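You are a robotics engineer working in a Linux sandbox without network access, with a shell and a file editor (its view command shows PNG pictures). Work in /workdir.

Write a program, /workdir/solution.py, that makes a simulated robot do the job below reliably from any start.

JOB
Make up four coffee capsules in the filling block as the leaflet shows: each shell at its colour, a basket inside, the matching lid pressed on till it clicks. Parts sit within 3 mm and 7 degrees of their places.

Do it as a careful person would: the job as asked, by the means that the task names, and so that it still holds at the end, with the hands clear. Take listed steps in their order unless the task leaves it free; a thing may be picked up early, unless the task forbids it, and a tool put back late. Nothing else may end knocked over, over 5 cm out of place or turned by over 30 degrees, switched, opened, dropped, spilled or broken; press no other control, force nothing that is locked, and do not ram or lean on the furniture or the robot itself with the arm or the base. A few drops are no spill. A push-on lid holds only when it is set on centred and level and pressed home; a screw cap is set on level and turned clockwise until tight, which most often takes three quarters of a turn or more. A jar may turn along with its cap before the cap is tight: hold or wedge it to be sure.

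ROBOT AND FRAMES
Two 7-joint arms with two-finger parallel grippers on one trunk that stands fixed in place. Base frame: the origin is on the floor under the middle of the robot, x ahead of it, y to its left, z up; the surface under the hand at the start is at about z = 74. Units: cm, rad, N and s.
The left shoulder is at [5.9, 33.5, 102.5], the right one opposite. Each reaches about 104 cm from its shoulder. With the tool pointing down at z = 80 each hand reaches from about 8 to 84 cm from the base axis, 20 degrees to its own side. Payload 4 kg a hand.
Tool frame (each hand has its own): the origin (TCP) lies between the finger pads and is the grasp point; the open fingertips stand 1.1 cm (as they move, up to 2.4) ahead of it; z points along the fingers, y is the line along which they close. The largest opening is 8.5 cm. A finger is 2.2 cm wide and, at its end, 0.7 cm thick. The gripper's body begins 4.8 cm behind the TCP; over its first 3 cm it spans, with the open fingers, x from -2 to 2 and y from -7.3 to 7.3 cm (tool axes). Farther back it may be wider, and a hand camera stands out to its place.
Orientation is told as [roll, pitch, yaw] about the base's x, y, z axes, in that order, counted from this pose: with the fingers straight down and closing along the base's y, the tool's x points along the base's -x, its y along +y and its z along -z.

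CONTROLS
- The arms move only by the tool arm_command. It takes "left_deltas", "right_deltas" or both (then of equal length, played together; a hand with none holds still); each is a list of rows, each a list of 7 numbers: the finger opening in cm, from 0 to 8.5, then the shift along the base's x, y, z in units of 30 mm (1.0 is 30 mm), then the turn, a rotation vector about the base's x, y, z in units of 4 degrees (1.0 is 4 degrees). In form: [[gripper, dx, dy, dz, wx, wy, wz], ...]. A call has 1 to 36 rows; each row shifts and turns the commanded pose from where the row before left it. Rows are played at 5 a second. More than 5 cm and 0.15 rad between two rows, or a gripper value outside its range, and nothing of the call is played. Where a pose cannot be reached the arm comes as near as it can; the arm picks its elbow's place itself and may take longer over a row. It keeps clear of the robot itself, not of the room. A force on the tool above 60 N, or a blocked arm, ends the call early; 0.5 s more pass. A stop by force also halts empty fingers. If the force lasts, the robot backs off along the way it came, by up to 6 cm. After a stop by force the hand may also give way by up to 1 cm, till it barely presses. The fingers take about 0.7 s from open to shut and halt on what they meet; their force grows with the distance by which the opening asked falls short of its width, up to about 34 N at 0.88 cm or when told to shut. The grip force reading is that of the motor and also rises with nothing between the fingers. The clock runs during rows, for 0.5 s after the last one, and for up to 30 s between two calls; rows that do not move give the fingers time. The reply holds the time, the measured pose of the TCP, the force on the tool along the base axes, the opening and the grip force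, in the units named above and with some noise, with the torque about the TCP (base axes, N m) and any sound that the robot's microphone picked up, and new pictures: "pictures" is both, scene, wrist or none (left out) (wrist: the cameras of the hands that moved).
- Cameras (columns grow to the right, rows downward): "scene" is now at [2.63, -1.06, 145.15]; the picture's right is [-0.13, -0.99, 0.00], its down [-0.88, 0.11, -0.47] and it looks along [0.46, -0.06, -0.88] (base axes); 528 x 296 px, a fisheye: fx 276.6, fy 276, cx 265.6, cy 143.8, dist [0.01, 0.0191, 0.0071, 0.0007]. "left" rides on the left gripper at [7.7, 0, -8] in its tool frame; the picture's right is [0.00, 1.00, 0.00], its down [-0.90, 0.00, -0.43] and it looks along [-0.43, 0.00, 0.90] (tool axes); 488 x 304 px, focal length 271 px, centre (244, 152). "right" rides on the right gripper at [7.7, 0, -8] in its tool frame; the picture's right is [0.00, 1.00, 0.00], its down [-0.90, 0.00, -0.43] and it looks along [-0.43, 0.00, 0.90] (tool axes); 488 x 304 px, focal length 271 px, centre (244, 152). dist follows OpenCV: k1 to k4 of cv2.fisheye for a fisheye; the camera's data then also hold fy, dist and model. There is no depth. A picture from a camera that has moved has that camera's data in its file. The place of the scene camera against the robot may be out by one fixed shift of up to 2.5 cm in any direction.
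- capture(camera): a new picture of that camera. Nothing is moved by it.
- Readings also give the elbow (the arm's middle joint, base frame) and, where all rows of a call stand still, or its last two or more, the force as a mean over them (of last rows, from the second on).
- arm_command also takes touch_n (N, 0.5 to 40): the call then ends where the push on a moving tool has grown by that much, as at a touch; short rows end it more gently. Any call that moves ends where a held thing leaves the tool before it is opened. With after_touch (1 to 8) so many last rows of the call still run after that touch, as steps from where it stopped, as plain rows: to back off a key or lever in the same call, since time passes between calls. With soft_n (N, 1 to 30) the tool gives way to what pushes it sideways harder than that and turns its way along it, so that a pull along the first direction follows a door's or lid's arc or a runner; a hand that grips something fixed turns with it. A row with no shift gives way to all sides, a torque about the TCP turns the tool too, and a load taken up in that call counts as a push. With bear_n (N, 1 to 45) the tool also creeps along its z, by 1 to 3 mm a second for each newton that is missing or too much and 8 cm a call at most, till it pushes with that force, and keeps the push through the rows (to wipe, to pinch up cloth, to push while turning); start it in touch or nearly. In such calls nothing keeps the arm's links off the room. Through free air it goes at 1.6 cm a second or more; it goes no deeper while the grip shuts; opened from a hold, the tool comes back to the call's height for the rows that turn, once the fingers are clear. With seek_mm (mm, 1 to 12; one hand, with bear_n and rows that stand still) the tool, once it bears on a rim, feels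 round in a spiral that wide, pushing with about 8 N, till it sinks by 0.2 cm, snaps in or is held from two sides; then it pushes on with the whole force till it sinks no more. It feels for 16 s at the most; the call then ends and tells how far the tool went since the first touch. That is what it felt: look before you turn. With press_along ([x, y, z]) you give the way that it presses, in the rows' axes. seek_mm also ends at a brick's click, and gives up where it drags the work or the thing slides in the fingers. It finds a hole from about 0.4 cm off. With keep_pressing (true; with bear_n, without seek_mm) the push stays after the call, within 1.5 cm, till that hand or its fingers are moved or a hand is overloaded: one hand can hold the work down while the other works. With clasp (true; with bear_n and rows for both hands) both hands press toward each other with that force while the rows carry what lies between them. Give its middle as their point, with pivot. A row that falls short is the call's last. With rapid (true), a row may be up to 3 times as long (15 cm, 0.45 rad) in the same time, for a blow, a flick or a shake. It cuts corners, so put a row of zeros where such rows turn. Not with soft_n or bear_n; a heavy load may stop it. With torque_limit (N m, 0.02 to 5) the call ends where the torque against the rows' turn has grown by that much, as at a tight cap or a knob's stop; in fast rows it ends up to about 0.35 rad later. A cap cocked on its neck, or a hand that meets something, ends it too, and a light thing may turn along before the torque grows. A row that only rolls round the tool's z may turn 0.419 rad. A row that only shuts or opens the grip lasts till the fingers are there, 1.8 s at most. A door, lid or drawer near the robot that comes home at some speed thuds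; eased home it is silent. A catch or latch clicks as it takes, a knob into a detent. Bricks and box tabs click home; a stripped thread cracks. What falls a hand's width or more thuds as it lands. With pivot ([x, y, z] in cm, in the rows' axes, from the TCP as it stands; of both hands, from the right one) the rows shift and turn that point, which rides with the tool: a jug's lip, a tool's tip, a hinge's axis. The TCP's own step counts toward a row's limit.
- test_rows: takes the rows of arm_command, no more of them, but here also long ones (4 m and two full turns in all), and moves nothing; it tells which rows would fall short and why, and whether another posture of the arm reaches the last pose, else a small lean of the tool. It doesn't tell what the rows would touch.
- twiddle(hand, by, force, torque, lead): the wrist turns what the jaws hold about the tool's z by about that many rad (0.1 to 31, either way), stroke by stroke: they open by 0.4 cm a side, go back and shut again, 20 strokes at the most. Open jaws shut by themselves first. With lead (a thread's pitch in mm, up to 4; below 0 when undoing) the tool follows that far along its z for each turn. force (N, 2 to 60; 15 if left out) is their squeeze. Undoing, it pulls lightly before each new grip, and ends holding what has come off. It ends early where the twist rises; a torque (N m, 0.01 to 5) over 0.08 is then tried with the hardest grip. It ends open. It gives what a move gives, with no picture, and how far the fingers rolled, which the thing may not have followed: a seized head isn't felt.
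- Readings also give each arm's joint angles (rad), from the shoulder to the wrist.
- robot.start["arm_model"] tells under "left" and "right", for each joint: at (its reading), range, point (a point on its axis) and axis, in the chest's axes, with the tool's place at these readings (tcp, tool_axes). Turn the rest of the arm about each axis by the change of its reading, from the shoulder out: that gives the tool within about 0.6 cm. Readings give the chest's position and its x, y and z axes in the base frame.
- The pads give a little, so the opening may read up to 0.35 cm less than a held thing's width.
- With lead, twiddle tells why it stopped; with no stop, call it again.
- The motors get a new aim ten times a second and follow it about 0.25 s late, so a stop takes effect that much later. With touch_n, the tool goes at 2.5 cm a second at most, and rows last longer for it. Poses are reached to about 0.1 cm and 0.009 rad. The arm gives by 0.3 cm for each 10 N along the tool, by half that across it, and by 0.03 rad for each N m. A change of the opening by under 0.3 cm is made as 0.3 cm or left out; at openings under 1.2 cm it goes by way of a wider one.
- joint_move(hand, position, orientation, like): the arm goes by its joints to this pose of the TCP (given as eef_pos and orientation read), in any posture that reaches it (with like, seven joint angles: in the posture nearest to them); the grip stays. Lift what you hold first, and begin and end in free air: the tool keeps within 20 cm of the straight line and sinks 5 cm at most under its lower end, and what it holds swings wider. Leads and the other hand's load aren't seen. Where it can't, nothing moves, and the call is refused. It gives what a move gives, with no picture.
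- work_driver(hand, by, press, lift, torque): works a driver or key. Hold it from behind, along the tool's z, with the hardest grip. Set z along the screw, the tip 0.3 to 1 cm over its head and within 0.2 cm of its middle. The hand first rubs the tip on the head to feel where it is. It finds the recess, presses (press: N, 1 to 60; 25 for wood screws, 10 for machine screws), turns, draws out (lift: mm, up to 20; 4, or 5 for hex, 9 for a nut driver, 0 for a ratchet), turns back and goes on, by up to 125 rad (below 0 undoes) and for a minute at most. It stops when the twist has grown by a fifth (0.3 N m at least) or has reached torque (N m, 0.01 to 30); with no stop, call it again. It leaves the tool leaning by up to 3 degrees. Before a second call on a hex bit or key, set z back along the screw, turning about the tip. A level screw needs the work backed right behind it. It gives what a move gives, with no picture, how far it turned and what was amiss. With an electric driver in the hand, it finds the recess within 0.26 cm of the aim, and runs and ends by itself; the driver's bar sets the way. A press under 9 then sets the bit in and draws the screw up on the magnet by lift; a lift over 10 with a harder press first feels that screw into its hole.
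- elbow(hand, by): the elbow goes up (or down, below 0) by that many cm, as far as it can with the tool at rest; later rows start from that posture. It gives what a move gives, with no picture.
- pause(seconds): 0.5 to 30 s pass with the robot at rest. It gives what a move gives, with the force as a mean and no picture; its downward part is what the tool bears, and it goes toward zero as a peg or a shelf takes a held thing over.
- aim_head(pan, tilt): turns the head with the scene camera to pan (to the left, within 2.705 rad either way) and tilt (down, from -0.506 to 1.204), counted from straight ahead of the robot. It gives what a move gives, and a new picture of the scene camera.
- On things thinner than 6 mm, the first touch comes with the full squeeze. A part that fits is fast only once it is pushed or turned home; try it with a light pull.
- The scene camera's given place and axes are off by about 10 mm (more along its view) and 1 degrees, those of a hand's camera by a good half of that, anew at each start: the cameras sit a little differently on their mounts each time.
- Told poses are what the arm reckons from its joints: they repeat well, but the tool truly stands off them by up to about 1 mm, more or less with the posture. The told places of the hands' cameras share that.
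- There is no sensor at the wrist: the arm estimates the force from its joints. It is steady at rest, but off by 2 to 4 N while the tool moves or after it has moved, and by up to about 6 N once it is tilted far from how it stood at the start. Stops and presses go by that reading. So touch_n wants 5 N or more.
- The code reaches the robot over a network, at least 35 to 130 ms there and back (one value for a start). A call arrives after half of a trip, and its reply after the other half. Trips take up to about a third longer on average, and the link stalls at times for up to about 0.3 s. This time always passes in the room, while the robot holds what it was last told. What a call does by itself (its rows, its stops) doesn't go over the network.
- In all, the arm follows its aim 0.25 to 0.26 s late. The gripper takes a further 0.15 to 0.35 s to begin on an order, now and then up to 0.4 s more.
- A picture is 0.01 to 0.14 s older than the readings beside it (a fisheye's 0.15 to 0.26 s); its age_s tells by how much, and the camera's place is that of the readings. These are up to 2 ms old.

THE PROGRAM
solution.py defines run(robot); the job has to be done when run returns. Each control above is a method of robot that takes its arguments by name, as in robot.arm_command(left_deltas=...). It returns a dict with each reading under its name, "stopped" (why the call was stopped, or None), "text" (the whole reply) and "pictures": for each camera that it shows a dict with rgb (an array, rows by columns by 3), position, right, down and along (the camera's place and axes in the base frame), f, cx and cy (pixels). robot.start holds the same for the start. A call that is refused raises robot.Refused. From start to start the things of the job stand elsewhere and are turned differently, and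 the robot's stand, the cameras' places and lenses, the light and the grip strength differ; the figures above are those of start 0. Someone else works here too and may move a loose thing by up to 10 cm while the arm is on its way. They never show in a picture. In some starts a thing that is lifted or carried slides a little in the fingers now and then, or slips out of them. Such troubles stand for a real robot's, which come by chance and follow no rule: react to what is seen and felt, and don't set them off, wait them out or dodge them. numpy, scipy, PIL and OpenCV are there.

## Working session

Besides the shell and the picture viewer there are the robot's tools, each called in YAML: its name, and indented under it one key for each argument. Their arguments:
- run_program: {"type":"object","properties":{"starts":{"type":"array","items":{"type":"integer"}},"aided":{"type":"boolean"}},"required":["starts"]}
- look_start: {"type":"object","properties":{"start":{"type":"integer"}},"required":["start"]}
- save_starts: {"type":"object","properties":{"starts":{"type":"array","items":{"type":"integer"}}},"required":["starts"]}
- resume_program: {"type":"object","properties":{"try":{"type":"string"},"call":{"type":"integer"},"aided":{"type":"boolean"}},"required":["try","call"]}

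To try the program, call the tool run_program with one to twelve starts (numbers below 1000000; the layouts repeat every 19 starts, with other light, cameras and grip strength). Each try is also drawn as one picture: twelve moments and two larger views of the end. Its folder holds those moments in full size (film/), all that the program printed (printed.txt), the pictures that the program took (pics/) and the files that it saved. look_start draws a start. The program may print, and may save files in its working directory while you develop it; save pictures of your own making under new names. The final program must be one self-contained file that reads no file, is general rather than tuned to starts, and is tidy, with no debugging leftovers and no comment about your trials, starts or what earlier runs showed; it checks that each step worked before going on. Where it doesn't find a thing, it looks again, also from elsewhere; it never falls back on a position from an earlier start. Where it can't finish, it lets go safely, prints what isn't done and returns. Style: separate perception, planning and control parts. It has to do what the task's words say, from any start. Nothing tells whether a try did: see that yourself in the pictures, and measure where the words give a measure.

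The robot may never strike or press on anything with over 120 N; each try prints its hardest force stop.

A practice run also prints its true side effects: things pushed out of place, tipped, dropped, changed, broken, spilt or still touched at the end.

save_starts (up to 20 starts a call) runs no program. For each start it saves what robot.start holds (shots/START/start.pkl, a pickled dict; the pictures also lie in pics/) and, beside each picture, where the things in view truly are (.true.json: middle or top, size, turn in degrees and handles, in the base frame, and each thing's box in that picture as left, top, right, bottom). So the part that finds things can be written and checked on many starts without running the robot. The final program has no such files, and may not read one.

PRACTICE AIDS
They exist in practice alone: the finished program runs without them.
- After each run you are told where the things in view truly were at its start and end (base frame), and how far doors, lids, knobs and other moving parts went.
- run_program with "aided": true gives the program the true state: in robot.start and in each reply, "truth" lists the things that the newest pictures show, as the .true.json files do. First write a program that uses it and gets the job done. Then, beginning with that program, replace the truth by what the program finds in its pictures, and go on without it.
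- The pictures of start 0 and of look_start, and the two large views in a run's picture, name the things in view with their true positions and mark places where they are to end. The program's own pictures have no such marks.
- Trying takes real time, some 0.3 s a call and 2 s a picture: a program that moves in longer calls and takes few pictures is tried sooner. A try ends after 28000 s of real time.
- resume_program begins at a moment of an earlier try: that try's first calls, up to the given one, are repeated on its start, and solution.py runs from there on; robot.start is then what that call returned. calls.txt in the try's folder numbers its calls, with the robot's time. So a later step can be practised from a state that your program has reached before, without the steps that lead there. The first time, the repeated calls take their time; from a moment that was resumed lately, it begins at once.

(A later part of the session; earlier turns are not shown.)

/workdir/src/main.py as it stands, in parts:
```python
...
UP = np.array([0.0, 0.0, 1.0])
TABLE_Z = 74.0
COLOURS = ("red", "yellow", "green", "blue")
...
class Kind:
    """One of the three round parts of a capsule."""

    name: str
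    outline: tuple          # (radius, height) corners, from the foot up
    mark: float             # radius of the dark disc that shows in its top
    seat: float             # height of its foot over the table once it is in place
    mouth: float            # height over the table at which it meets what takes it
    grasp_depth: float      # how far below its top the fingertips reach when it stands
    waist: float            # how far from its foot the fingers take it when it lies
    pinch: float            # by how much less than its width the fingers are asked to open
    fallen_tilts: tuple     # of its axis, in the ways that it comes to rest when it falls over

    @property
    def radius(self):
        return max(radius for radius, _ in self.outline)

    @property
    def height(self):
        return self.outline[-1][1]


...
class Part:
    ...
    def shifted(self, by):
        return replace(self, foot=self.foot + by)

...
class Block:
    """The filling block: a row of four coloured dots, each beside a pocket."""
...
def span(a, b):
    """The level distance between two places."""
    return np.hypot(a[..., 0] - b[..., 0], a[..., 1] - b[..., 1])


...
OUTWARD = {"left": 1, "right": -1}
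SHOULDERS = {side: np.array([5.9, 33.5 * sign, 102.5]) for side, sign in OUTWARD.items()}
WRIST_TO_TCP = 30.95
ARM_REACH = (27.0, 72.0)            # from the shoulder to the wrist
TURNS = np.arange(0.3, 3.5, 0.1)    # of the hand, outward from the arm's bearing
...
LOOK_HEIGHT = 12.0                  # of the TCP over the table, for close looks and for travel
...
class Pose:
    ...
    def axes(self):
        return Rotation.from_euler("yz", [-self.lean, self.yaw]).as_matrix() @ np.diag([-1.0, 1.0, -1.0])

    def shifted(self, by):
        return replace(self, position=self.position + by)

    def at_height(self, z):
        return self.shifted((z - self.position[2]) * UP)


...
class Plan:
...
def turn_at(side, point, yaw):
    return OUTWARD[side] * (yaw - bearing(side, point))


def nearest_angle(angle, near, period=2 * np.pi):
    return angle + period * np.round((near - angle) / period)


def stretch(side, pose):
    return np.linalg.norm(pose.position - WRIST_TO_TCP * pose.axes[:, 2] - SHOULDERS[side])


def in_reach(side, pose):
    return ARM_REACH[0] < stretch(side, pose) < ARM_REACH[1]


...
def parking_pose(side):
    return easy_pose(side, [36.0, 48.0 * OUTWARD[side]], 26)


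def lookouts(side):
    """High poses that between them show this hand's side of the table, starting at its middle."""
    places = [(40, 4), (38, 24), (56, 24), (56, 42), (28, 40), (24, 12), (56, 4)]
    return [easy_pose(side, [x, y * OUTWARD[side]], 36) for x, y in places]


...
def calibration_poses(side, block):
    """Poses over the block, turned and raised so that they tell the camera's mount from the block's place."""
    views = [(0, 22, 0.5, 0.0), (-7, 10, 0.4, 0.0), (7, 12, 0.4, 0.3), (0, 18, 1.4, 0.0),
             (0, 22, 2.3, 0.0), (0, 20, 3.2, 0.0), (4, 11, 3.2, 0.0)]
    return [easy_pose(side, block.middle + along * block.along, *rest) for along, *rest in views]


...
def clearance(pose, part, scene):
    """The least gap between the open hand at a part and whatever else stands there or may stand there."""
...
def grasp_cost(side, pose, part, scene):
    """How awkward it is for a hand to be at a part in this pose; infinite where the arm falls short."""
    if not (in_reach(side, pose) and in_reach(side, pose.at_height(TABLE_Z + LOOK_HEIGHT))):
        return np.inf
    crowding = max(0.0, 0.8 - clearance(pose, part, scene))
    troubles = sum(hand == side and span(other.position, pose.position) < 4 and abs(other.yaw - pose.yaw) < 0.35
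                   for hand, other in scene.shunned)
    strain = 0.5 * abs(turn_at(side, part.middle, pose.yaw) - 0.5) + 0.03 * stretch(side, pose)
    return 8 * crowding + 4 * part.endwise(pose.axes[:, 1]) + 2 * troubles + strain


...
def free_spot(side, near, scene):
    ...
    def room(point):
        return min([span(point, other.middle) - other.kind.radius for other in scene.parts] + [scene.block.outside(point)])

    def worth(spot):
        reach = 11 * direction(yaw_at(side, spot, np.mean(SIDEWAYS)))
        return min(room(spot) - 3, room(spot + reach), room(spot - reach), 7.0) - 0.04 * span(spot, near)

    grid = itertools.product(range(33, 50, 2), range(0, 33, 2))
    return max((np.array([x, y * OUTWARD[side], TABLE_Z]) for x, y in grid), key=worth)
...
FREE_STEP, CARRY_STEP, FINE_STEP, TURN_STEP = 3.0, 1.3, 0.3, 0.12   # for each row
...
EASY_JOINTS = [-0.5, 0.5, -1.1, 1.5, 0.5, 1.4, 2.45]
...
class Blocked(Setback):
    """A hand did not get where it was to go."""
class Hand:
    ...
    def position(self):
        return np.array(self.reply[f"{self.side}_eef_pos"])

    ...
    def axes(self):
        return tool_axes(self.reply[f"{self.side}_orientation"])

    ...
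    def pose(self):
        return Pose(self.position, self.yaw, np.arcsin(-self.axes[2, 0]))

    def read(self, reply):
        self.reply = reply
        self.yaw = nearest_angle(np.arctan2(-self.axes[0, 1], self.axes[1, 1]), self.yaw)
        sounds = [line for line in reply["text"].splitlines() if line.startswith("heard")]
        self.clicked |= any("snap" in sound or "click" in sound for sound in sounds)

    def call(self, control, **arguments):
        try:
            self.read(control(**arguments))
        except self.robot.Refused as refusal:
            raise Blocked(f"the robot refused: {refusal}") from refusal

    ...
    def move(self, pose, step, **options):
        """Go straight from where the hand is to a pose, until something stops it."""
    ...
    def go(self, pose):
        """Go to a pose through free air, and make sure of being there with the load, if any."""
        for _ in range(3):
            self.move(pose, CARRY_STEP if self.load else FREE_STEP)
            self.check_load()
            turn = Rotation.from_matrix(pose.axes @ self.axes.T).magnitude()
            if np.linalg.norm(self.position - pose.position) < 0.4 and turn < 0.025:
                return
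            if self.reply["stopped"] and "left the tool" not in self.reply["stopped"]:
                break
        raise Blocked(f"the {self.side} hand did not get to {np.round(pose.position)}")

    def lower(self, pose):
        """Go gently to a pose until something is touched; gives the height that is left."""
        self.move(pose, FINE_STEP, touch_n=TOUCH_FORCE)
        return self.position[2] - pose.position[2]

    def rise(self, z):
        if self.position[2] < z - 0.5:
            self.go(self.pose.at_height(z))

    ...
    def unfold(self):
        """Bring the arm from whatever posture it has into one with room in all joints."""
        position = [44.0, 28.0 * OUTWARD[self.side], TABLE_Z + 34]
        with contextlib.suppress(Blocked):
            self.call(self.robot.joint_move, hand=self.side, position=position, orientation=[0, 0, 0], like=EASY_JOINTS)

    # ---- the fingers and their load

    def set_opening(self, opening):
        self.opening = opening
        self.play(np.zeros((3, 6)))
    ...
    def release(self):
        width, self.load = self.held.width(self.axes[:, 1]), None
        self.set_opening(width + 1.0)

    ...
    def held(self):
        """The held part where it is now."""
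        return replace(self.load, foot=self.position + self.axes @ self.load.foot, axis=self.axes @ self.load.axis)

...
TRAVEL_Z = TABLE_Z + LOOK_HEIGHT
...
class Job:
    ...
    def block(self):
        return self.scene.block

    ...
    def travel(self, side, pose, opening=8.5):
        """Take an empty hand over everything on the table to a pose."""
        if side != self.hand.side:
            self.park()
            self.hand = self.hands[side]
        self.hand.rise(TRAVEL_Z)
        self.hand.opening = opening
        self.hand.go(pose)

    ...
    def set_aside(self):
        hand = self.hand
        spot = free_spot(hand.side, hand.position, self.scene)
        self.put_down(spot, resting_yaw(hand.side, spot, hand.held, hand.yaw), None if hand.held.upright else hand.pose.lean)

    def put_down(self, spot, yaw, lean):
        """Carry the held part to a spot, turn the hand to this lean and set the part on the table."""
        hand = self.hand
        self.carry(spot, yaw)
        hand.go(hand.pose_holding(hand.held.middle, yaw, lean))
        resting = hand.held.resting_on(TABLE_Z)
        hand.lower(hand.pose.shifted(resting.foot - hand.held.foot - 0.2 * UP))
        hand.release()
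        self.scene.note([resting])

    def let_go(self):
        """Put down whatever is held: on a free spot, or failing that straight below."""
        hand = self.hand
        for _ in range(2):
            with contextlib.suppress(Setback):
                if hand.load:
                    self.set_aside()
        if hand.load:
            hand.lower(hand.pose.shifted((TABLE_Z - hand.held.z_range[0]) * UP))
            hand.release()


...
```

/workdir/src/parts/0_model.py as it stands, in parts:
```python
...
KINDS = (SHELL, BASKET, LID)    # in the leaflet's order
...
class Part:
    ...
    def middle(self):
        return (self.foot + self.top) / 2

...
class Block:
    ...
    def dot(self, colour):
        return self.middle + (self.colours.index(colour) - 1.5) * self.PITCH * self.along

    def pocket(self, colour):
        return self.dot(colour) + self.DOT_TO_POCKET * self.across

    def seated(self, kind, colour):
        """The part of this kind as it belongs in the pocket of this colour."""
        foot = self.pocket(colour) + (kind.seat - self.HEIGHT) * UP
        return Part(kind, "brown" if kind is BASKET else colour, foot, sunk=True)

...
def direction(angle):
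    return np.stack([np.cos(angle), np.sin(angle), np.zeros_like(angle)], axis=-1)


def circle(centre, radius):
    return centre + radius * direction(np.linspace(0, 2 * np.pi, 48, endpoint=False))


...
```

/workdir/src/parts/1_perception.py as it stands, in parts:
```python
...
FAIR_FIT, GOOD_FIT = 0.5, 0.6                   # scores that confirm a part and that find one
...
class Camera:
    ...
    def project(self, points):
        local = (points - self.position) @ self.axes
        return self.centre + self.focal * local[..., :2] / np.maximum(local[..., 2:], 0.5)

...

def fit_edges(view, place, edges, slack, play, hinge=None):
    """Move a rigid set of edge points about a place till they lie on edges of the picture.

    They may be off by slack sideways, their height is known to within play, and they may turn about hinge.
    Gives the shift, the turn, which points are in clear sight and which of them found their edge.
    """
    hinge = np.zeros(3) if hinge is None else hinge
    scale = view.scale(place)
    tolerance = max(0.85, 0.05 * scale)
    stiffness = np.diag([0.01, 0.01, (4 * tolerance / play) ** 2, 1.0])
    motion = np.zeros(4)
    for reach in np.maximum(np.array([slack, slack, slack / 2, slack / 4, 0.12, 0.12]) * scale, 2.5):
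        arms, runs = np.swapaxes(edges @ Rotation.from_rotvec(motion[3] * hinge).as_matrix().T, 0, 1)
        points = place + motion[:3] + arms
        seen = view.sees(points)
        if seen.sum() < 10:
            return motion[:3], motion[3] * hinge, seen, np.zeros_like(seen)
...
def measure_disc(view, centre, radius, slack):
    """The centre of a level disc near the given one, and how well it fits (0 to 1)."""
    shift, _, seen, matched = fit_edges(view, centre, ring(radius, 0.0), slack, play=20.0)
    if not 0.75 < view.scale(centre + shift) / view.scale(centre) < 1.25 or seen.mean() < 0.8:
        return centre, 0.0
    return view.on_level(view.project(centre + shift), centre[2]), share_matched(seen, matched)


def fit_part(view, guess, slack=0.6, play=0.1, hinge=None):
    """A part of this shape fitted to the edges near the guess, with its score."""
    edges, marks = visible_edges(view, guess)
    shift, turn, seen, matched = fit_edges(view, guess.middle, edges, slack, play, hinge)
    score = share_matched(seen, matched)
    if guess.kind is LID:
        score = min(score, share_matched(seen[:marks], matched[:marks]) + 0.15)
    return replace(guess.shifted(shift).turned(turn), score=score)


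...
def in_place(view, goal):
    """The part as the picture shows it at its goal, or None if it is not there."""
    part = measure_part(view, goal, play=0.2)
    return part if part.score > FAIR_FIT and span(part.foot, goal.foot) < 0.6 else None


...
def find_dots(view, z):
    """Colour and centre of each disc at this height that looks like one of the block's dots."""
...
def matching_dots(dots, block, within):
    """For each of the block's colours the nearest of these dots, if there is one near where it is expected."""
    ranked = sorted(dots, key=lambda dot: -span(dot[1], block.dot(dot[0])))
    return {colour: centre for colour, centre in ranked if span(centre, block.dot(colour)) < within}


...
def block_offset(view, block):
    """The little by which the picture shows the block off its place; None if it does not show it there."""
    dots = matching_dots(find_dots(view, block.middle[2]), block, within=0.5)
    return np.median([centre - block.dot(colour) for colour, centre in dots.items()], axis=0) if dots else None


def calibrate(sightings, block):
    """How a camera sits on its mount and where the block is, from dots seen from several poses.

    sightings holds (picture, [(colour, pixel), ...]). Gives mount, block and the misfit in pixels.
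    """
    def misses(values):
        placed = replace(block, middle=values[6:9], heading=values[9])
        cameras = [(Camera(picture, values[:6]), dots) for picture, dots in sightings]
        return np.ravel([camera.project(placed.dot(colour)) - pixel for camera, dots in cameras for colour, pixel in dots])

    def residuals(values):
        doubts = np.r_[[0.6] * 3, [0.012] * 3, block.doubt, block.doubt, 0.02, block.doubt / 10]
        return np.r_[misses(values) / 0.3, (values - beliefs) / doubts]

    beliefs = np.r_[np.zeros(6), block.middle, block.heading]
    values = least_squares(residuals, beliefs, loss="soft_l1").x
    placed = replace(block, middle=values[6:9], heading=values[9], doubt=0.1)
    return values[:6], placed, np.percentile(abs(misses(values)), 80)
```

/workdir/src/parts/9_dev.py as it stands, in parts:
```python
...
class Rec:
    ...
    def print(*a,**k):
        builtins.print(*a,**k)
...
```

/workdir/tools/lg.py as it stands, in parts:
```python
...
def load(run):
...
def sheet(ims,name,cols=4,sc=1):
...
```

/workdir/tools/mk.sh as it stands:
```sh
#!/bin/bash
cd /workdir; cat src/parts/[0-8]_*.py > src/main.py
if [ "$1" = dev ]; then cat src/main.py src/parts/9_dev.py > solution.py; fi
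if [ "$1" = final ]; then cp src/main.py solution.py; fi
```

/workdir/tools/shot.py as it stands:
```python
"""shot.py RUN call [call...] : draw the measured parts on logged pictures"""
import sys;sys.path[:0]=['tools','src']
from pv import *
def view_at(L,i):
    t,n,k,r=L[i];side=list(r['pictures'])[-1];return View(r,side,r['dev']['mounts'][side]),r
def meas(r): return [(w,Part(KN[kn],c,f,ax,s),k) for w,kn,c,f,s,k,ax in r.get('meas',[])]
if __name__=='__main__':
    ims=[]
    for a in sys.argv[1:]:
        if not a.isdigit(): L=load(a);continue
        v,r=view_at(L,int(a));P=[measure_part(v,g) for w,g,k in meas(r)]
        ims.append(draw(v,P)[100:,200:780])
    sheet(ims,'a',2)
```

```bash
cd /workdir; python3 - <<'E'
import re
def sub(f,a,b):
    p='src/parts/'+f;s=open(p).read();assert s.count(a)==1,(f,a,s.count(a));open(p,'w').write(s.replace(a,b))
sub('1_perception.py','def fit_edges(view, place, edges, slack, play, hinge=None):','def fit_edges(view, place, edges, slack, play, hinge=None, grain=0.05):')
sub('1_perception.py','''    They may be off by slack sideways, their height is known to within play, and they may turn about hinge.
    Gives the shift, the turn, which points are in clear sight and which of them found their edge.''','''    They may be off by slack sideways, their height is known to within play, and they may turn about hinge.
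    Gives the shift, the turn, which points are in clear sight and which found their edge to within grain.''')
sub('1_perception.py','tolerance = max(0.85, 0.05 * scale)','tolerance = max(0.85, grain * scale)')
sub('1_perception.py','fit_edges(view, guess.middle, edges, slack, play, hinge)','fit_edges(view, guess.middle, edges, slack, play, hinge, 0.09 if guess.lying else 0.05)')
sub('2_planning.py','WRIST_TO_TCP = 30.95\n','UPPER_ARM, FOREARM, WRIST_TO_TCP = 42.1, 31.4, 30.95\n')
sub('2_planning.py','''def stretch(side, pose):
    return np.linalg.norm(pose.position - WRIST_TO_TCP * pose.axes[:, 2] - SHOULDERS[side])


def in_reach(side, pose):
    return ARM_REACH[0] < stretch(side, pose) < ARM_REACH[1]
''','''def shoulder_to_wrist(side, pose):
    return pose.position - WRIST_TO_TCP * pose.axes[:, 2] - SHOULDERS[side]


def in_reach(side, pose):
    """Whether the arm reaches a pose without stretching out, folding up or swinging back over its shoulder."""
    arm = shoulder_to_wrist(side, pose)
    return ARM_REACH[0] < np.linalg.norm(arm) < ARM_REACH[1] and np.linalg.norm(arm - UPPER_ARM * UP) > FOREARM
''')
sub('2_planning.py','''    """How awkward it is for a hand to be at a part in this pose; infinite where the arm falls short."""
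    if not (in_reach(side, pose) and in_reach(side, pose.at_height(TABLE_Z + LOOK_HEIGHT))):
        return np.inf
    crowding = max(0.0, 0.8 - clearance(pose, part, scene))
    troubles = sum(hand == side and span(other.position, pose.position) < 4 and abs(other.yaw - pose.yaw) < 0.35
                   for hand, other in scene.shunned)
    strain = 0.5 * abs(turn_at(side, part.middle, pose.yaw) - 0.5) + 0.03 * stretch(side, pose)
''','''    """How awkward it is for a hand to be at a part in this pose; infinite where it is not to be tried."""
    troubles = sum(hand == side and span(other.position, pose.position) < 4 and abs(other.yaw - pose.yaw) < 0.35
                   for hand, other in scene.shunned)
    if troubles > 1 or not (in_reach(side, pose) and in_reach(side, pose.at_height(TABLE_Z + LOOK_HEIGHT))):
        return np.inf
    crowding = max(0.0, 0.8 - clearance(pose, part, scene))
    strain = 0.5 * abs(turn_at(side, part.middle, pose.yaw) - 0.5) + 0.03 * np.linalg.norm(shoulder_to_wrist(side, pose))
''')
sub('2_planning.py','''        return min(room(spot) - 3, room(spot + reach), room(spot - reach), 7.0) - 0.04 * span(spot, near)

    grid = itertools.product(range(33, 50, 2), range(0, 33, 2))''','''        troubles = sum(span(pose.position, spot) < 5 for _, pose in scene.shunned)
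        return min(room(spot) - 3, room(spot + reach), room(spot - reach), 7.0) - 0.04 * span(spot, near) - 3 * troubles

    grid = itertools.product(range(35, 50, 2), range(0, 33, 2))''')
sub('3_control.py','''    def read(self, reply):''','''    @property
    def twisted(self):
        """Whether the upper arm has swung back over the shoulder, where the joints soon run out."""
        return self.reply[f"{self.side}_joint angles"][1] < 0

    def read(self, reply):''')
sub('3_control.py','''        position = [44.0, 28.0 * OUTWARD[self.side], TABLE_Z + 34]
        with contextlib.suppress(Blocked):
            self.call(self.robot.joint_move, hand=self.side, position=position, orientation=[0, 0, 0], like=EASY_JOINTS)
''','''        position = [44.0, 28.0 * OUTWARD[self.side], TABLE_Z + 34]
        orientation = [0.0, -self.pose.lean if self.load else 0.0, 0.0]
        with contextlib.suppress(Blocked):
            self.move(self.pose.at_height(max(self.position[2], TABLE_Z + 22)), CARRY_STEP)
            if self.position[2] > TABLE_Z + 16:
                self.call(self.robot.joint_move, hand=self.side, position=position, orientation=orientation, like=EASY_JOINTS)
                self.yaw = nearest_angle(self.yaw, 0.0)
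''')
sub('4_job.py','''        self.hand.rise(TRAVEL_Z)
        self.hand.opening''','''        if self.hand.twisted:
            self.hand.unfold()
        self.hand.rise(TRAVEL_Z)
        self.hand.opening''')
sub('4_job.py','''        hand.lower(hand.pose.shifted(resting.foot - hand.held.foot - 0.2 * UP))
        hand.release()''','''        if hand.lower(hand.pose.shifted(resting.foot - hand.held.foot - 0.2 * UP)) > 1.2:
            raise Blocked("it did not come down on the table")
        hand.release()''')
sub('4_job.py','''        for _ in range(2):
            with contextlib.suppress(Setback):
                if hand.load:
                    self.set_aside()
''','''        for _ in range(3):
            try:
                if hand.load:
                    self.set_aside()
            except Setback:
                self.scene.shunned.append((hand.side, hand.pose))
                hand.unfold()
''')
E
tools/mk.sh dev; python3 - <<'E'
import sys;sys.path[:0]=['/workdir/src']
from main import *
np.set_printoptions(precision=1,suppress=True)
print([p.position for p in lookouts('left')],parking_pose('left').position)
for x in (49,54,59):
  for y in (-5,18):
    b=Block(np.array([x-3.25,y,77.4]),-np.pi/2,COLOURS)
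    print(x,y,[[round(float(span(p.position,b.middle+a*b.along)),1) for p,a in zip(calibration_poses(s,b),(0,-7,7,0,0,0,4))] for s in OUTWARD])
E
```

```text
[array([ 40.,   4., 110.]), array([ 38.,  24., 110.]), array([ 56.,  24., 110.]), array([ 56.,  42., 110.]), array([ 37.6,  42.8, 110. ]), array([ 26.6,   8.9, 110. ]), array([ 56.,   4., 110.])] [ 36.  48. 100.]
49 -5 [[0.0, 0.0, 0.0, 0.0, 0.0, 0.0, 0.0], [0.0, 0.0, 0.0, 0.0, 0.0, 0.0, 0.0]]
49 18 [[0.0, 0.0, 0.0, 0.0, 0.0, 0.0, 0.0], [0.0, 0.0, 0.0, 0.0, 0.0, 0.0, 0.0]]
54 -5 [[0.0, 0.0, 0.0, 0.0, 0.0, 0.0, 0.0], [0.0, 0.0, 0.0, 0.0, 0.0, 0.0, 0.0]]
54 18 [[0.0, 0.0, 0.0, 0.0, 0.0, 0.0, 0.0], [2.0, 4.0, 0.0, 0.0, 2.0, 0.0, 0.0]]
59 -5 [[0.0, 0.0, 0.0, 0.0, 0.0, 0.0, 0.0], [0.0, 0.0, 0.0, 0.0, 0.0, 0.0, 0.0]]
59 18 [[0.0, 0.0, 0.0, 0.0, 0.0, 0.0, 0.0], [4.0, 6.0, 0.0, 4.0, 4.0, 4.0, 0.0]]
```

```bash
cd /workdir; tools/mk.sh final; awk 'length>125' solution.py | wc -l
```

```text
2
```

run_program:
  starts: [16,17,18]

```text
start 16: the program ran to its end; ended at 568 s after 352 calls; force stops 0; side effects: none; picture: runs/020_start16/film.png
truly, at the start (base frame, cm): filling block middle [49.8, 17.6, 75.7], turned -94.0 degrees; red capsule shell middle [65.4, 41.0, 75.8], turned 37.0 degrees; filled coffee basket middle [65.4, 29.6, 76.2], turned -76.0 degrees; yellow capsule shell middle [44.6, 41.5, 75.8], turned -78.0 degrees; filled coffee basket middle [66.5, 20.5, 76.2], turned 51.0 degrees; green capsule shell middle [56.4, 43.5, 75.8], turned -91.0 degrees; filled coffee basket middle [59.1, 6.2, 76.2], turned -92.0 degrees; blue capsule shell middle [56.5, 52.5, 75.8], turned -178.0 degrees; filled coffee basket middle [65.2, 13.7, 76.2], turned 108.0 degrees; red capsule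 lid middle [49.3, -14.1, 75.0], turned 4.0 degrees; yellow capsule lid middle [63.4, -22.9, 75.0], turned -101.0 degrees; green capsule lid middle [40.3, -4.7, 75.0], turned -144.0 degrees; blue capsule lid middle [66.9, -2.0, 75.0], turned 178.0 degrees
truly, at the end (base frame, cm): filling block middle [49.8, 17.6, 75.7], turned -94.0 degrees; yellow capsule shell middle [50.4, 21.3, 77.4], turned -88.0 degrees; green capsule shell middle [49.9, 13.8, 77.4], turned -99.0 degrees; blue capsule shell middle [49.3, 6.4, 77.4], turned 164.0 degrees; red capsule lid middle [51.0, 28.7, 79.8], turned 45.0 degrees; yellow capsule lid middle [50.4, 21.3, 79.8], turned -48.0 degrees; green capsule lid middle [49.9, 13.8, 79.6], turned -97.0 degrees; blue capsule lid middle [49.3, 6.4, 79.6], turned 176.0 degrees
shell of the red capsule: it has moved
all four capsules are made up

start 17: the program ran to its end; ended at 560 s after 352 calls; force stops 0; side effects: none; picture: runs/020_start17/film.png
truly, at the start (base frame, cm): filling block middle [49.5, 6.5, 75.7], turned -86.0 degrees; red capsule shell middle [52.8, 28.8, 75.8], turned -106.0 degrees; filled coffee basket middle [69.5, 20.6, 76.2], turned -77.0 degrees; yellow capsule shell middle [40.2, 27.7, 75.8], turned 2.0 degrees; filled coffee basket middle [62.9, 6.9, 76.2], turned -17.0 degrees; green capsule shell middle [60.5, 38.7, 75.8], turned -32.0 degrees; filled coffee basket middle [67.0, -2.9, 76.2], turned -110.0 degrees; blue capsule shell middle [42.8, 45.1, 75.8], turned 1.0 degrees; filled coffee basket middle [64.8, -10.8, 76.2], turned 19.0 degrees; red capsule lid middle [38.2, -28.4, 75.0], turned 27.0 degrees; yellow capsule lid middle [56.7, -30.4, 75.0], turned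 173.0 degrees; green capsule lid middle [35.3, -6.5, 75.0], turned -104.0 degrees; blue capsule lid middle [40.4, -15.6, 75.0], turned -95.0 degrees; leaflet middle [88.6, 8.0, 87.3], turned -86.0 degrees
truly, at the end (base frame, cm): filling block middle [49.5, 6.5, 75.7], turned -86.0 degrees; filled coffee basket middle [50.7, -4.7, 78.0], turned -106.0 degrees; green capsule shell middle [50.1, 2.8, 77.4], turned -27.0 degrees; blue capsule shell middle [50.7, -4.7, 77.4], turned -5.0 degrees; filled coffee basket middle [50.1, 2.8, 78.0], turned 39.0 degrees; red capsule lid middle [49.0, 17.8, 79.6], turned 73.0 degrees; yellow capsule lid middle [49.6, 10.3, 79.6], turned -151.0 degrees; green capsule lid middle [50.1, 2.8, 79.6], turned -107.0 degrees; blue capsule lid middle [50.7, -4.7, 79.8], turned -90.0 degrees
all four capsules are made up

start 18: the program ran to its end; ended at 555 s after 364 calls; force stops 0; side effects: none; picture: runs/020_start18/film.png
truly, at the start (base frame, cm): filling block middle [54.9, 10.4, 75.7], turned -84.0 degrees; red capsule shell middle [58.8, 31.2, 75.8], turned 21.0 degrees; filled coffee basket middle [71.4, 21.2, 76.2], turned 16.0 degrees; yellow capsule shell middle [37.4, 31.3, 75.8], turned -67.0 degrees; filled coffee basket middle [72.6, 14.6, 76.2], turned -99.0 degrees; green capsule shell middle [70.7, 32.3, 75.8], turned -42.0 degrees; filled coffee basket middle [68.6, 4.2, 76.2], turned -83.0 degrees; blue capsule shell middle [43.1, 46.1, 75.8], turned 42.0 degrees; filled coffee basket middle [72.4, -5.8, 76.2], turned -56.0 degrees; red capsule lid middle [54.2, -27.6, 75.0], turned -98.0 degrees; yellow capsule lid middle [68.3, -23.7, 75.0], turned -42.0 degrees; green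 capsule lid middle [36.6, -8.5, 75.0], turned -7.0 degrees; blue capsule lid middle [63.4, -11.4, 75.0], turned -102.0 degrees
truly, at the end (base frame, cm): filling block middle [54.9, 10.4, 75.7], turned -84.0 degrees; red capsule shell middle [54.1, 21.6, 77.4], turned 31.0 degrees; filled coffee basket middle [54.1, 21.5, 78.0], turned 12.0 degrees; yellow capsule shell middle [54.9, 14.1, 77.4], turned -56.0 degrees; filled coffee basket middle [55.5, 6.7, 78.0], turned -111.0 degrees; green capsule shell middle [55.6, 6.7, 77.4], turned -30.0 degrees; filled coffee basket middle [54.9, 14.1, 78.0], turned -79.0 degrees; blue capsule shell middle [56.3, -0.8, 77.4], turned 35.0 degrees; red capsule lid middle [54.1, 21.6, 79.6], turned -50.0 degrees; yellow capsule lid middle [55.0, 14.1, 79.8], turned -13.0 degrees; green capsule lid middle [55.6, 6.7, 79.8], turned -7.0 degrees; blue capsule lid middle [56.4, -0.7, 79.8], turned -119.0 degrees
shell of the blue capsule: it has moved
all four capsules are made up
```

```bash
cd /workdir; cmp solution.py src/main.py && echo "final build in place"; ls runs | tail -4; awk 'length>120 {print FILENAME": "FNR": "length}' src/parts/[0-4]*.py
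```

```text
final build in place
019_start22
020_start16
020_start17
020_start18
src/parts/1_perception.py: 138: 121
src/parts/1_perception.py: 224: 128
src/parts/1_perception.py: 245: 123
src/parts/1_perception.py: 292: 122
src/parts/1_perception.py: 297: 125
src/parts/1_perception.py: 307: 124
src/parts/1_perception.py: 374: 123
src/parts/2_planning.py: 124: 122
src/parts/2_planning.py: 135: 123
src/parts/2_planning.py: 151: 121
src/parts/2_planning.py: 176: 124
src/parts/2_planning.py: 217: 123
src/parts/3_control.py: 122: 126
src/parts/4_job.py: 284: 125
```

View /workdir/runs/020_start18/film.png

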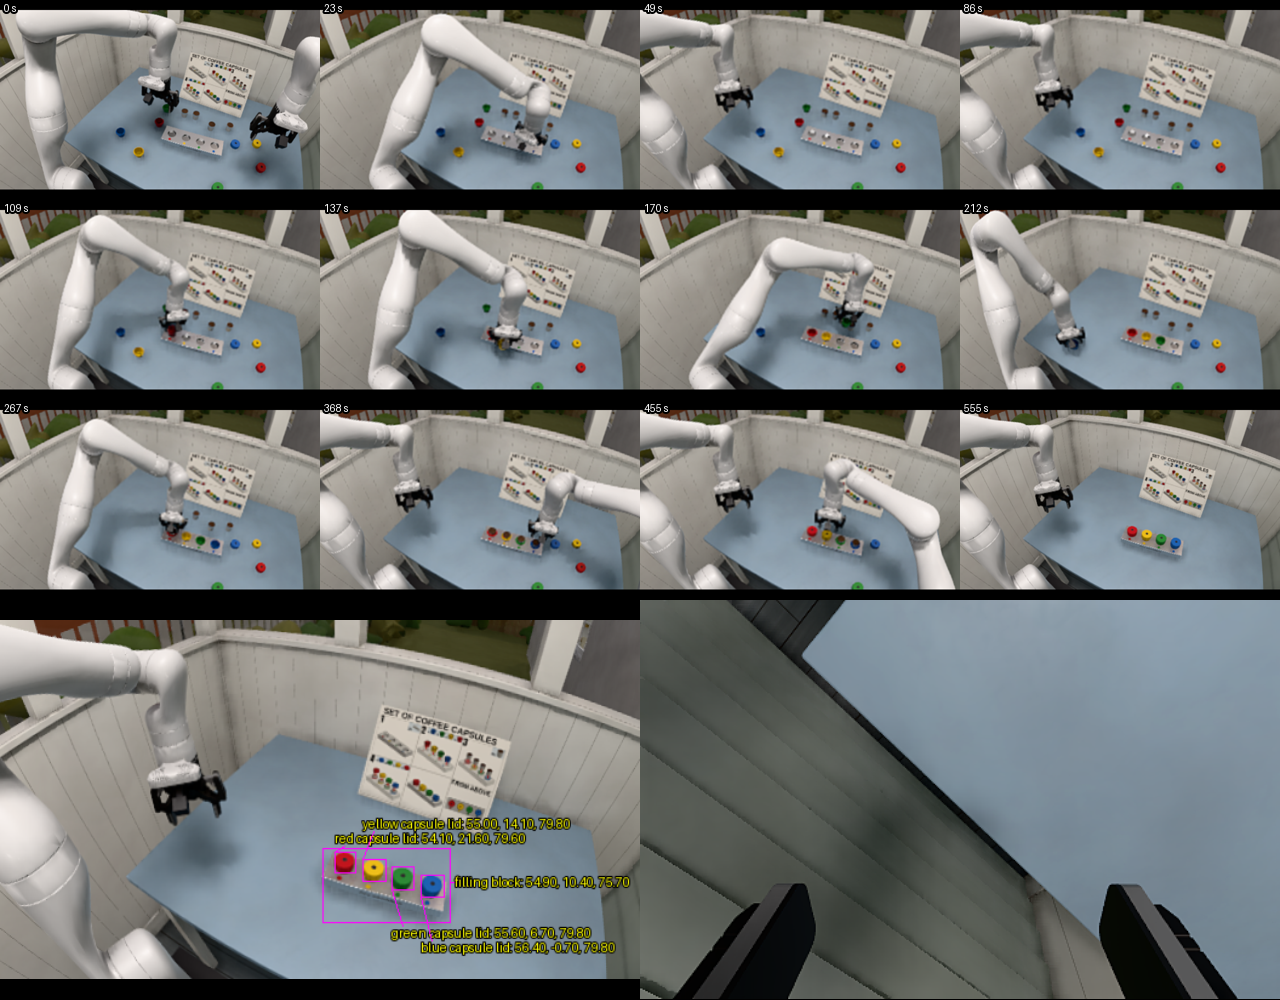

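```bash
cd /workdir; tools/mk.sh dev; cat tools/hook1.py >> solution.py
```

```text
(no output)
```

run_program:
  starts: [22,3,12]
  aided: true

```text
start 22: the program ran to its end; ended at 1062 s after 579 calls; force stops 0; side effects: none; picture: runs/021_start22/film.png
truly, at the start (base frame, cm): filling block middle [56.8, 8.6, 75.7], turned -92.0 degrees; red capsule shell middle [59.5, 32.6, 75.8], turned 69.0 degrees; filled coffee basket middle [70.5, 26.2, 76.2], turned 39.0 degrees; yellow capsule shell middle [41.8, 19.6, 75.8], turned 152.0 degrees; filled coffee basket middle [67.8, 15.7, 76.2], turned 148.0 degrees; green capsule shell middle [71.1, 36.5, 75.8], turned -76.0 degrees; filled coffee basket middle [67.1, 8.6, 76.2], turned -68.0 degrees; blue capsule shell middle [59.7, 41.9, 75.8], turned -126.0 degrees; filled coffee basket middle [68.2, -2.1, 76.2], turned -111.0 degrees; red capsule lid middle [58.7, -22.1, 75.0], turned -90.0 degrees; yellow capsule lid middle [54.2, -32.4, 75.0], turned -114.0 degrees; green capsule lid middle [48.8, -14.6, 75.0], turned 54.0 degrees; blue capsule lid middle [69.1, -12.8, 75.0], turned -98.0 degrees
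truly, at the end (base frame, cm): filling block middle [56.8, 8.6, 75.7], turned -92.0 degrees; filled coffee basket middle [56.8, -2.6, 78.0], turned 40.0 degrees; yellow capsule shell middle [57.3, 12.4, 77.4], turned -37.0 degrees; green capsule shell middle [57.1, 4.9, 77.4], turned -73.0 degrees; filled coffee basket middle [57.2, 12.4, 78.0], turned -69.0 degrees; blue capsule shell middle [56.7, -2.6, 77.4], turned -131.0 degrees; filled coffee basket middle [57.1, 4.9, 78.0], turned -101.0 degrees; red capsule lid middle [57.6, 19.8, 79.6], turned -86.0 degrees; yellow capsule lid middle [57.3, 12.4, 79.6], turned -67.0 degrees; green capsule lid middle [57.1, 4.9, 79.8], turned 2.0 degrees; blue capsule lid middle [56.7, -2.6, 79.6], turned -85.0 degrees
laid shell 1
truth [([41.8, 19.5, 76.2], 77)]
laid basket 1
truth [([70.6, 26.0, 75.8], 84)]
laid lid 1
truth [([37.0, -20.0, 75.0], 180)]
shell of the yellow capsule: it had fallen over
shell of the yellow capsule: it had fallen over
basket of the blue capsule: it had fallen over
basket of the blue capsule: it had fallen over
basket of the blue capsule: it is no longer where it was seen
lid of the green capsule: it had fallen over
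lid of the green capsule: it had fallen over
all four capsules are made up
calls 580 sim 1062.2 cpu 62

start 3: the program ran to its end; ended at 984 s after 560 calls; force stops 0; side effects: none; picture: runs/021_start3/film.png
truly, at the start (base frame, cm): filling block middle [56.8, 8.6, 75.7], turned -92.0 degrees; red capsule shell middle [59.5, 32.6, 75.8], turned 69.0 degrees; filled coffee basket middle [70.5, 26.2, 76.2], turned 39.0 degrees; yellow capsule shell middle [41.8, 19.6, 75.8], turned 152.0 degrees; filled coffee basket middle [67.8, 15.7, 76.2], turned 148.0 degrees; green capsule shell middle [71.1, 36.5, 75.8], turned -76.0 degrees; filled coffee basket middle [67.1, 8.6, 76.2], turned -68.0 degrees; blue capsule shell middle [59.7, 41.9, 75.8], turned -126.0 degrees; filled coffee basket middle [68.2, -2.1, 76.2], turned -111.0 degrees; red capsule lid middle [58.7, -22.1, 75.0], turned -90.0 degrees; yellow capsule lid middle [54.2, -32.4, 75.0], turned -114.0 degrees; green capsule lid middle [48.8, -14.6, 75.0], turned 54.0 degrees; blue capsule lid middle [69.1, -12.8, 75.0], turned -98.0 degrees
truly, at the end (base frame, cm): filling block middle [56.8, 8.6, 75.7], turned -92.0 degrees; filled coffee basket middle [56.8, -2.6, 78.0], turned 41.0 degrees; yellow capsule shell middle [57.3, 12.4, 77.4], turned -132.0 degrees; green capsule shell middle [57.1, 4.8, 77.4], turned -72.0 degrees; filled coffee basket middle [57.3, 12.4, 78.0], turned -69.0 degrees; blue capsule shell middle [56.8, -2.6, 77.4], turned -132.0 degrees; filled coffee basket middle [57.0, 4.8, 78.0], turned -100.0 degrees; red capsule lid middle [57.5, 19.9, 79.8], turned -80.0 degrees; yellow capsule lid middle [57.3, 12.4, 79.6], turned -68.0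 degrees; green capsule lid middle [57.1, 4.8, 79.8], turned 9.0 degrees; blue capsule lid middle [56.8, -2.6, 79.6], turned -84.0 degrees
laid shell 1
truth [([41.9, 19.4, 76.2], 77)]
laid basket 1
truth [([70.5, 26.0, 75.8], 84)]
laid lid 1
truth [([37.1, -20.0, 75.0], 180)]
shell of the yellow capsule: it had fallen over
shell of the yellow capsule: it had fallen over
basket of the blue capsule: it had fallen over
basket of the blue capsule: it had fallen over
lid of the green capsule: it had fallen over
lid of the green capsule: it had fallen over
all four capsules are made up
calls 561 sim 983.5 cpu 55

start 12: the program ran to its end; ended at 737 s after 439 calls; force stops 0; side effects: none; picture: runs/021_start12/film.png
truly, at the start (base frame, cm): filling block middle [53.4, 0.3, 75.7], turned -95.0 degrees; red capsule shell middle [57.5, 23.3, 75.8], turned -120.0 degrees; filled coffee basket middle [66.5, 12.2, 76.2], turned 103.0 degrees; yellow capsule shell middle [45.6, 27.1, 75.8], turned 93.0 degrees; filled coffee basket middle [74.6, 15.7, 76.2], turned 162.0 degrees; green capsule shell middle [65.7, 30.0, 75.8], turned 110.0 degrees; filled coffee basket middle [68.0, 6.0, 76.2], turned -86.0 degrees; blue capsule shell middle [45.8, 39.0, 75.8], turned 9.0 degrees; filled coffee basket middle [74.6, -5.5, 76.2], turned 17.0 degrees; red capsule lid middle [43.2, -27.6, 75.0], turned 19.0 degrees; yellow capsule lid middle [62.6, -34.7, 75.0], turned -132.0 degrees; green capsule lid middle [38.6, -17.4, 75.0], turned 97.0 degrees; blue capsule lid middle [72.2, -21.7, 75.0], turned 92.0 degrees
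truly, at the end (base frame, cm): filling block middle [53.4, 0.3, 75.7], turned -95.0 degrees; red capsule shell middle [54.7, 11.5, 77.4], turned -109.0 degrees; yellow capsule shell middle [54.1, 4.1, 77.4], turned 160.0 degrees; green capsule shell middle [53.3, -3.4, 77.4], turned 114.0 degrees; filled coffee basket middle [54.0, 4.1, 78.0], turned -94.0 degrees; red capsule lid middle [54.7, 11.5, 79.6], turned 45.0 degrees; yellow capsule lid middle [54.0, 4.1, 79.8], turned -144.0 degrees; green capsule lid middle [53.3, -3.4, 79.6], turned 104.0 degrees; blue capsule lid middle [52.8, -10.8, 79.6], turned 108.0 degrees
lay failed the shell is not between the fingers
lay failed it did not come down on the table
laid lid 1
truth []
basket of the blue capsule: it had fallen over
all four capsules are made up
calls 439 sim 736.6 cpu 46
```

```bash
cd /workdir; ls runs | tail -3; grep -n -B8 -A3 "lay failed" runs/021_start12/trace.txt | cut -c1-190; echo; grep -n -B6 "no longer" runs/021_start22/trace.txt | cut -c1-190
```

```text
021_start12
021_start22
021_start3
62-    M still_there shell score 0.80 moved [ 0.   -0.01 -0.02] tilt 0.0 err [-0.06 -0.13 -0.02] 0
63-55 91.7 pick/lower/lower l [44.66, 26.55, 78.1] [-0.004, -0.547, 0.443] F [-0.8, 0.2, 2.1] gap 6.53 0.1  
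64-    L -0.02 None
65-56 92.4 pick/still_there/look l [44.66, 26.54, 78.12] [-0.004, -0.547, 0.443] F [-1.0, 0.2, 2.1] gap 6.53 0.0  
66-    M still_there shell score 0.80 moved [-0.02 -0.02  0.01] tilt 0.0 err [-0.08 -0.16 -0.02] 0
67-57 94.7 pick/grip/set_opening l [44.66, 26.53, 78.15] [-0.005, -0.548, 0.443] F [-1.1, 0.0, 1.9] gap 4.92 14.1  
68-58 96.4 put_down/carry/go l [44.56, 26.52, 85.64] [-0.005, -0.546, 0.445] F [-1.8, 1.5, -0.2] gap 4.92 13.7  
69-59 98.9 put_down/carry/go l [38.28, 14.69, 85.66] [0.0, -0.548, 0.644] F [-0.5, -1.6, 0.4] gap 4.59 0.1 stopped in row 11 (left hand): the held thing left the tool; the comma 
70:    !! lay failed the shell is not between the fingers
71-60 102.3 pick/travel/go l [73.7, 15.19, 85.95] [-0.002, -0.546, 0.246] F [-0.3, -1.9, -0.5] gap 5.31 0.1  
72-61 103.0 pick/look/look l [73.7, 15.2, 86.02] [-0.003, -0.549, 0.246] F [-0.7, -2.1, -0.5] gap 5.31 0.1  
73-    P ['br.b [74.6 15.6 76.2] 0.79', 'bl.s [185.3  28.9  75.8] 0.61']
--
82-67 109.9 pick/grip/set_opening l [73.49, 15.25, 79.79] [-0.003, -0.554, 0.248] F [-1.8, -2.3, 5.1] gap 3.8 19.2  
83-68 111.6 put_down/carry/go l [73.44, 15.33, 87.26] [-0.003, -0.551, 0.25] F [-1.0, -1.4, -0.2] gap 3.8 19.2  
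84-69 115.0 put_down/carry/go l [55.25, 15.08, 87.27] [-0.002, -0.551, 0.635] F [0.0, -0.1, -1.8] gap 3.8 19.4  
85-70 118.1 put_down/carry/go l [38.38, 15.02, 87.29] [0.004, -0.557, 1.003] F [-0.2, 1.7, 1.7] gap 3.8 19.2  
86-71 121.0 put_down/go l [40.86, 19.02, 85.32] [-0.005, 0.885, 1.014] F [0.9, -1.7, -0.5] gap 3.8 19.7  
87-72 124.4 put_down/lower/lower l [40.86, 18.93, 81.11] [0.009, 0.888, 1.024] F [0.0, -1.5, 1.4] gap 3.8 19.5  
88-73 126.1 put_down/lower/lower l [40.84, 18.96, 80.19] [0.009, 0.885, 1.023] F [-0.5, 0.1, 1.7] gap 3.8 19.0 stopped in row 6 (left hand): the force on the tool changed by as much 
89-    L 2.91 basket
90:    !! lay failed it did not come down on the table
91-74 127.5 put_down/carry/go l [40.88, 18.95, 85.0] [-0.006, 0.881, 1.014] F [-0.6, 0.5, -3.5] gap 3.8 18.9  
92-75 128.5 put_down/carry/go l [40.45, 21.13, 84.96] [0.004, 0.888, 1.115] F [-0.2, -1.6, -1.0] gap 3.8 18.9  
93-76 129.2 set_aside/put_down/go l [40.49, 21.13, 84.95] [0.004, 0.888, 1.115] F [-0.4, -1.7, -1.0] gap 3.8 19.2  

544-    P ['bl.s [56.8 -2.6 77.4] 0.95', 'br.b [57.1  4.9 78. ] 0.95', 'bl.l [ 69.1 -12.8  75. ] 0.93']
545-    M in_place basket score 0.00 moved [-0.58  0.11  0.01] tilt 0.0
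546-    M in_place shell score 0.95 moved [-0.03  0.13  0.03] tilt 0.0 err [0.13 0.03 0.03] 0
547-387 725.7 blue basket pick/travel/go l [55.98, 13.6, 86.03] [0.002, -0.005, 0.518] F [1.1, -0.3, -2.0] gap 5.25 0.0  
548-388 726.5 blue basket pick/look/look l [56.01, 13.56, 86.02] [0.002, -0.004, 0.52] F [1.1, 0.0, -2.1] gap 5.25 0.0  
549-    P ['br.b [57.1  4.9 78.1] 0.93', 'br.b [57.3 12.4 78.1] 0.92']
550:    !! basket of the blue capsule: it is no longer where it was seen
```

```bash
cd /workdir; tools/mk.sh; cat > /tmp/c.py <<'E'
import sys;sys.path[:0]=['tools','src']
from shot import *
from collections import Counter
for run in('021_start22','021_start12','017_start47','017_start34','017_start30','017_start27','016_start6','018_start0'):
    L=load(run);C=Counter();offs=[]
    for i,(t,n,k,r) in enumerate(L):
        if 'line_up/look' in t:
            v,_=view_at(L,i);B=Block(*r['dev']['block'])
            d=find_dots(v,B.middle[2]);m=matching_dots(d,B,.5);C[(len(m),len(d)-len(m))]+=1
            if m: offs.append(np.linalg.norm(block_offset(v,B)))
    print(run,dict(C),np.round(max(offs),2))
E
python3 /tmp/c.py
```

```text
021_start22 {(2, 0): 11, (3, 0): 11, (4, 0): 2, (2, 1): 2} 0.16
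021_start12 {(2, 0): 10, (3, 0): 11, (4, 0): 3, (2, 1): 1} 0.22
017_start47 {(2, 0): 14, (3, 0): 9, (4, 0): 2, (4, 1): 1, (3, 1): 1} 0.09
017_start34 {(2, 0): 17, (4, 0): 2, (3, 0): 10} 0.22
017_start30 {(2, 0): 9, (3, 0): 16, (4, 0): 2, (2, 1): 1} 0.03
017_start27 {(2, 0): 10, (3, 0): 9, (4, 1): 2, (3, 1): 2, (4, 0): 1} 0.07
016_start6 {(0, 1): 8, (0, 0): 14, (1, 0): 4} 0.16
018_start0 {(2, 0): 10, (3, 0): 11, (4, 0): 3, (3, 1): 1, (2, 1): 1, (4, 1): 1} 0.2
```

```bash
cd /workdir; cat > /tmp/c.py <<'E'
import sys;sys.path[:0]=['tools','src']
from shot import *
L=load('016_start6');ims=[]
for i,(t,n,k,r) in enumerate(L):
    if 'line_up/look' in t and len(ims)<8:
        v,_=view_at(L,i);B=Block(*r['dev']['block'])
        d=find_dots(v,B.middle[2])
        im=pic(r).copy()
        for c in COLOURS: cv2.circle(im,tuple(int(x) for x in v.project(B.dot(c))),16,(255,0,255),1)
        ims.append(im)
        if i<110:print(i,B,d,[(c,round(measure_disc(v,B.dot(c),.65,.3)[1],2)) for c in COLOURS])
sheet(ims[::2],'a',2)
E
python3 /tmp/c.py
```

```text
63 Block(middle=array([60.58, 13.2 , 77.41]), heading=np.float64(1.6430484172283384), colours=('red', 'yellow', 'green', 'blue'), doubt=3.0) [('blue', array([46.44,  5.39, 77.41]))] [('red', np.float64(0.4)), ('yellow', 0.0), ('green', 0.0), ('blue', 0.0)]
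65 Block(middle=array([60.58, 13.2 , 77.41]), heading=np.float64(1.6430484172283384), colours=('red', 'yellow', 'green', 'blue'), doubt=3.0) [('blue', array([46.53,  5.21, 77.41]))] [('red', np.float64(0.31)), ('yellow', 0.0), ('green', 0.0), ('blue', 0.0)]
85 Block(middle=array([60.58, 13.2 , 77.41]), heading=np.float64(1.6430484172283384), colours=('red', 'yellow', 'green', 'blue'), doubt=3.0) [] [('red', np.float64(0.81)), ('yellow', 0.0), ('green', 0.0), ('blue', 0.0)]
87 Block(middle=array([60.58, 13.2 , 77.41]), heading=np.float64(1.6430484172283384), colours=('red', 'yellow', 'green', 'blue'), doubt=3.0) [] [('red', np.float64(0.65)), ('yellow', 0.0), ('green', 0.0), ('blue', 0.0)]
89 Block(middle=array([60.58, 13.2 , 77.41]), heading=np.float64(1.6430484172283384), colours=('red', 'yellow', 'green', 'blue'), doubt=3.0) [] [('red', np.float64(0.67)), ('yellow', 0.0), ('green', 0.0), ('blue', 0.0)]
109 Block(middle=array([60.58, 13.2 , 77.41]), heading=np.float64(1.6430484172283384), colours=('red', 'yellow', 'green', 'blue'), doubt=3.0) [] [('red', 0.0), ('yellow', np.float64(0.92)), ('green', 0.0), ('blue', 0.0)]
```

View /workdir/view/a.png

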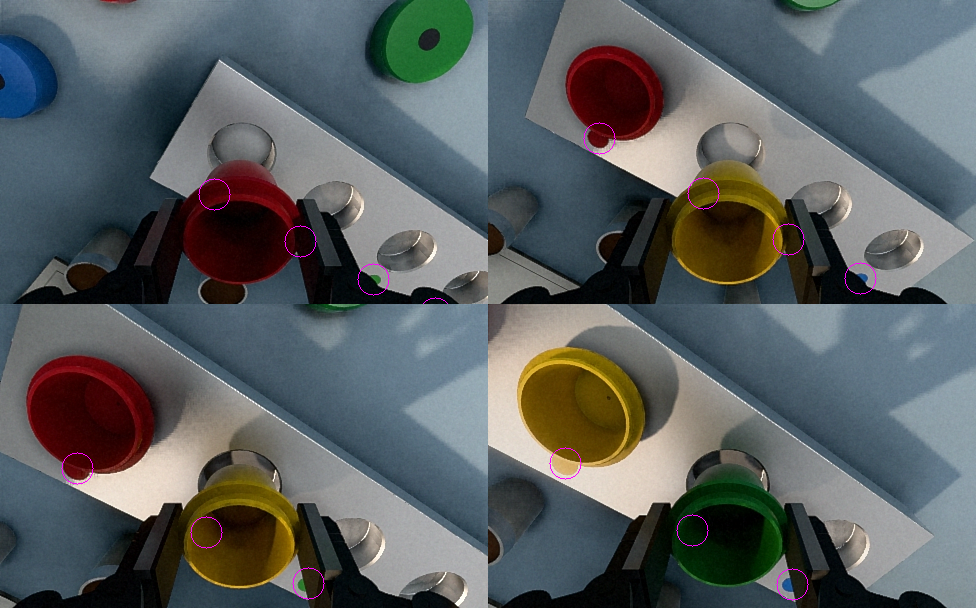

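```bash
cd /workdir; python3 - <<'E'
def sub(f,a,b):
    p='src/parts/'+f;s=open(p).read();assert s.count(a)==1,(f,a,s.count(a));open(p,'w').write(s.replace(a,b))
sub('1_perception.py','''def calibrate(sightings, block):''','''def block_in_place(view, block):
    """Whether the picture shows a dot, an empty pocket or a seated part where the block is thought to have it."""
    def shows(colour):
        centre, score = measure_disc(view, block.pocket(colour), Block.POCKET_RADIUS, 0.4)
        empty = score > FAIR_FIT and span(centre, block.pocket(colour)) < 0.4
        return empty or any(in_place(view, block.seated(kind, colour)) for kind in KINDS)

    return block_offset(view, block) is not None or any(shows(colour) for colour in COLOURS)


def calibrate(sightings, block):''')
E
tools/mk.sh; cat > /tmp/c.py <<'E'
import sys;sys.path[:0]=['tools','src']
from shot import *
from collections import Counter
rng=np.random.RandomState(0)
for run in('016_start6','021_start22','021_start12','017_start47','017_start34','017_start30','017_start27','018_start0'):
    L=load(run);C=Counter();F=Counter()
    for i,(t,n,k,r) in enumerate(L):
        if 'line_up/look' in t and 'line_up' not in L[i+1][0]:
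            v,_=view_at(L,i);B=Block(*r['dev']['block'])
            sv=M.block_offset;M.block_offset=lambda *a:None
            C[(t.split()[1],bool(block_in_place(v,B)))]+=1;M.block_offset=sv
            for _ in range(2):F[bool(block_in_place(v,replace(B,middle=B.middle+rng.uniform(1.5,10)*direction(rng.uniform(0,6.3)))))]+=1
    print(run,dict(C),'moved:',dict(F))
E
python3 /tmp/c.py
```

```text
016_start6 {('shell', True): 4, ('basket', True): 4, ('lid', True): 4} moved: {False: 24}
021_start22 {('shell', True): 4, ('basket', True): 4, ('lid', True): 4} moved: {False: 24}
021_start12 {('shell', True): 4, ('basket', True): 4, ('lid', True): 4} moved: {False: 24}
017_start47 {('shell', True): 4, ('basket', True): 4, ('lid', True): 4} moved: {False: 23, True: 1}
017_start34 {('shell', True): 5, ('basket', True): 4, ('lid', True): 4} moved: {False: 24, True: 2}
017_start30 {('shell', True): 4, ('basket', True): 4, ('lid', True): 4} moved: {False: 24}
017_start27 {('shell', True): 4, ('basket', True): 4, ('lid', True): 4} moved: {False: 23, True: 1}
018_start0 {('shell', True): 4, ('basket', True): 3, ('lid', True): 3} moved: {False: 20}
```

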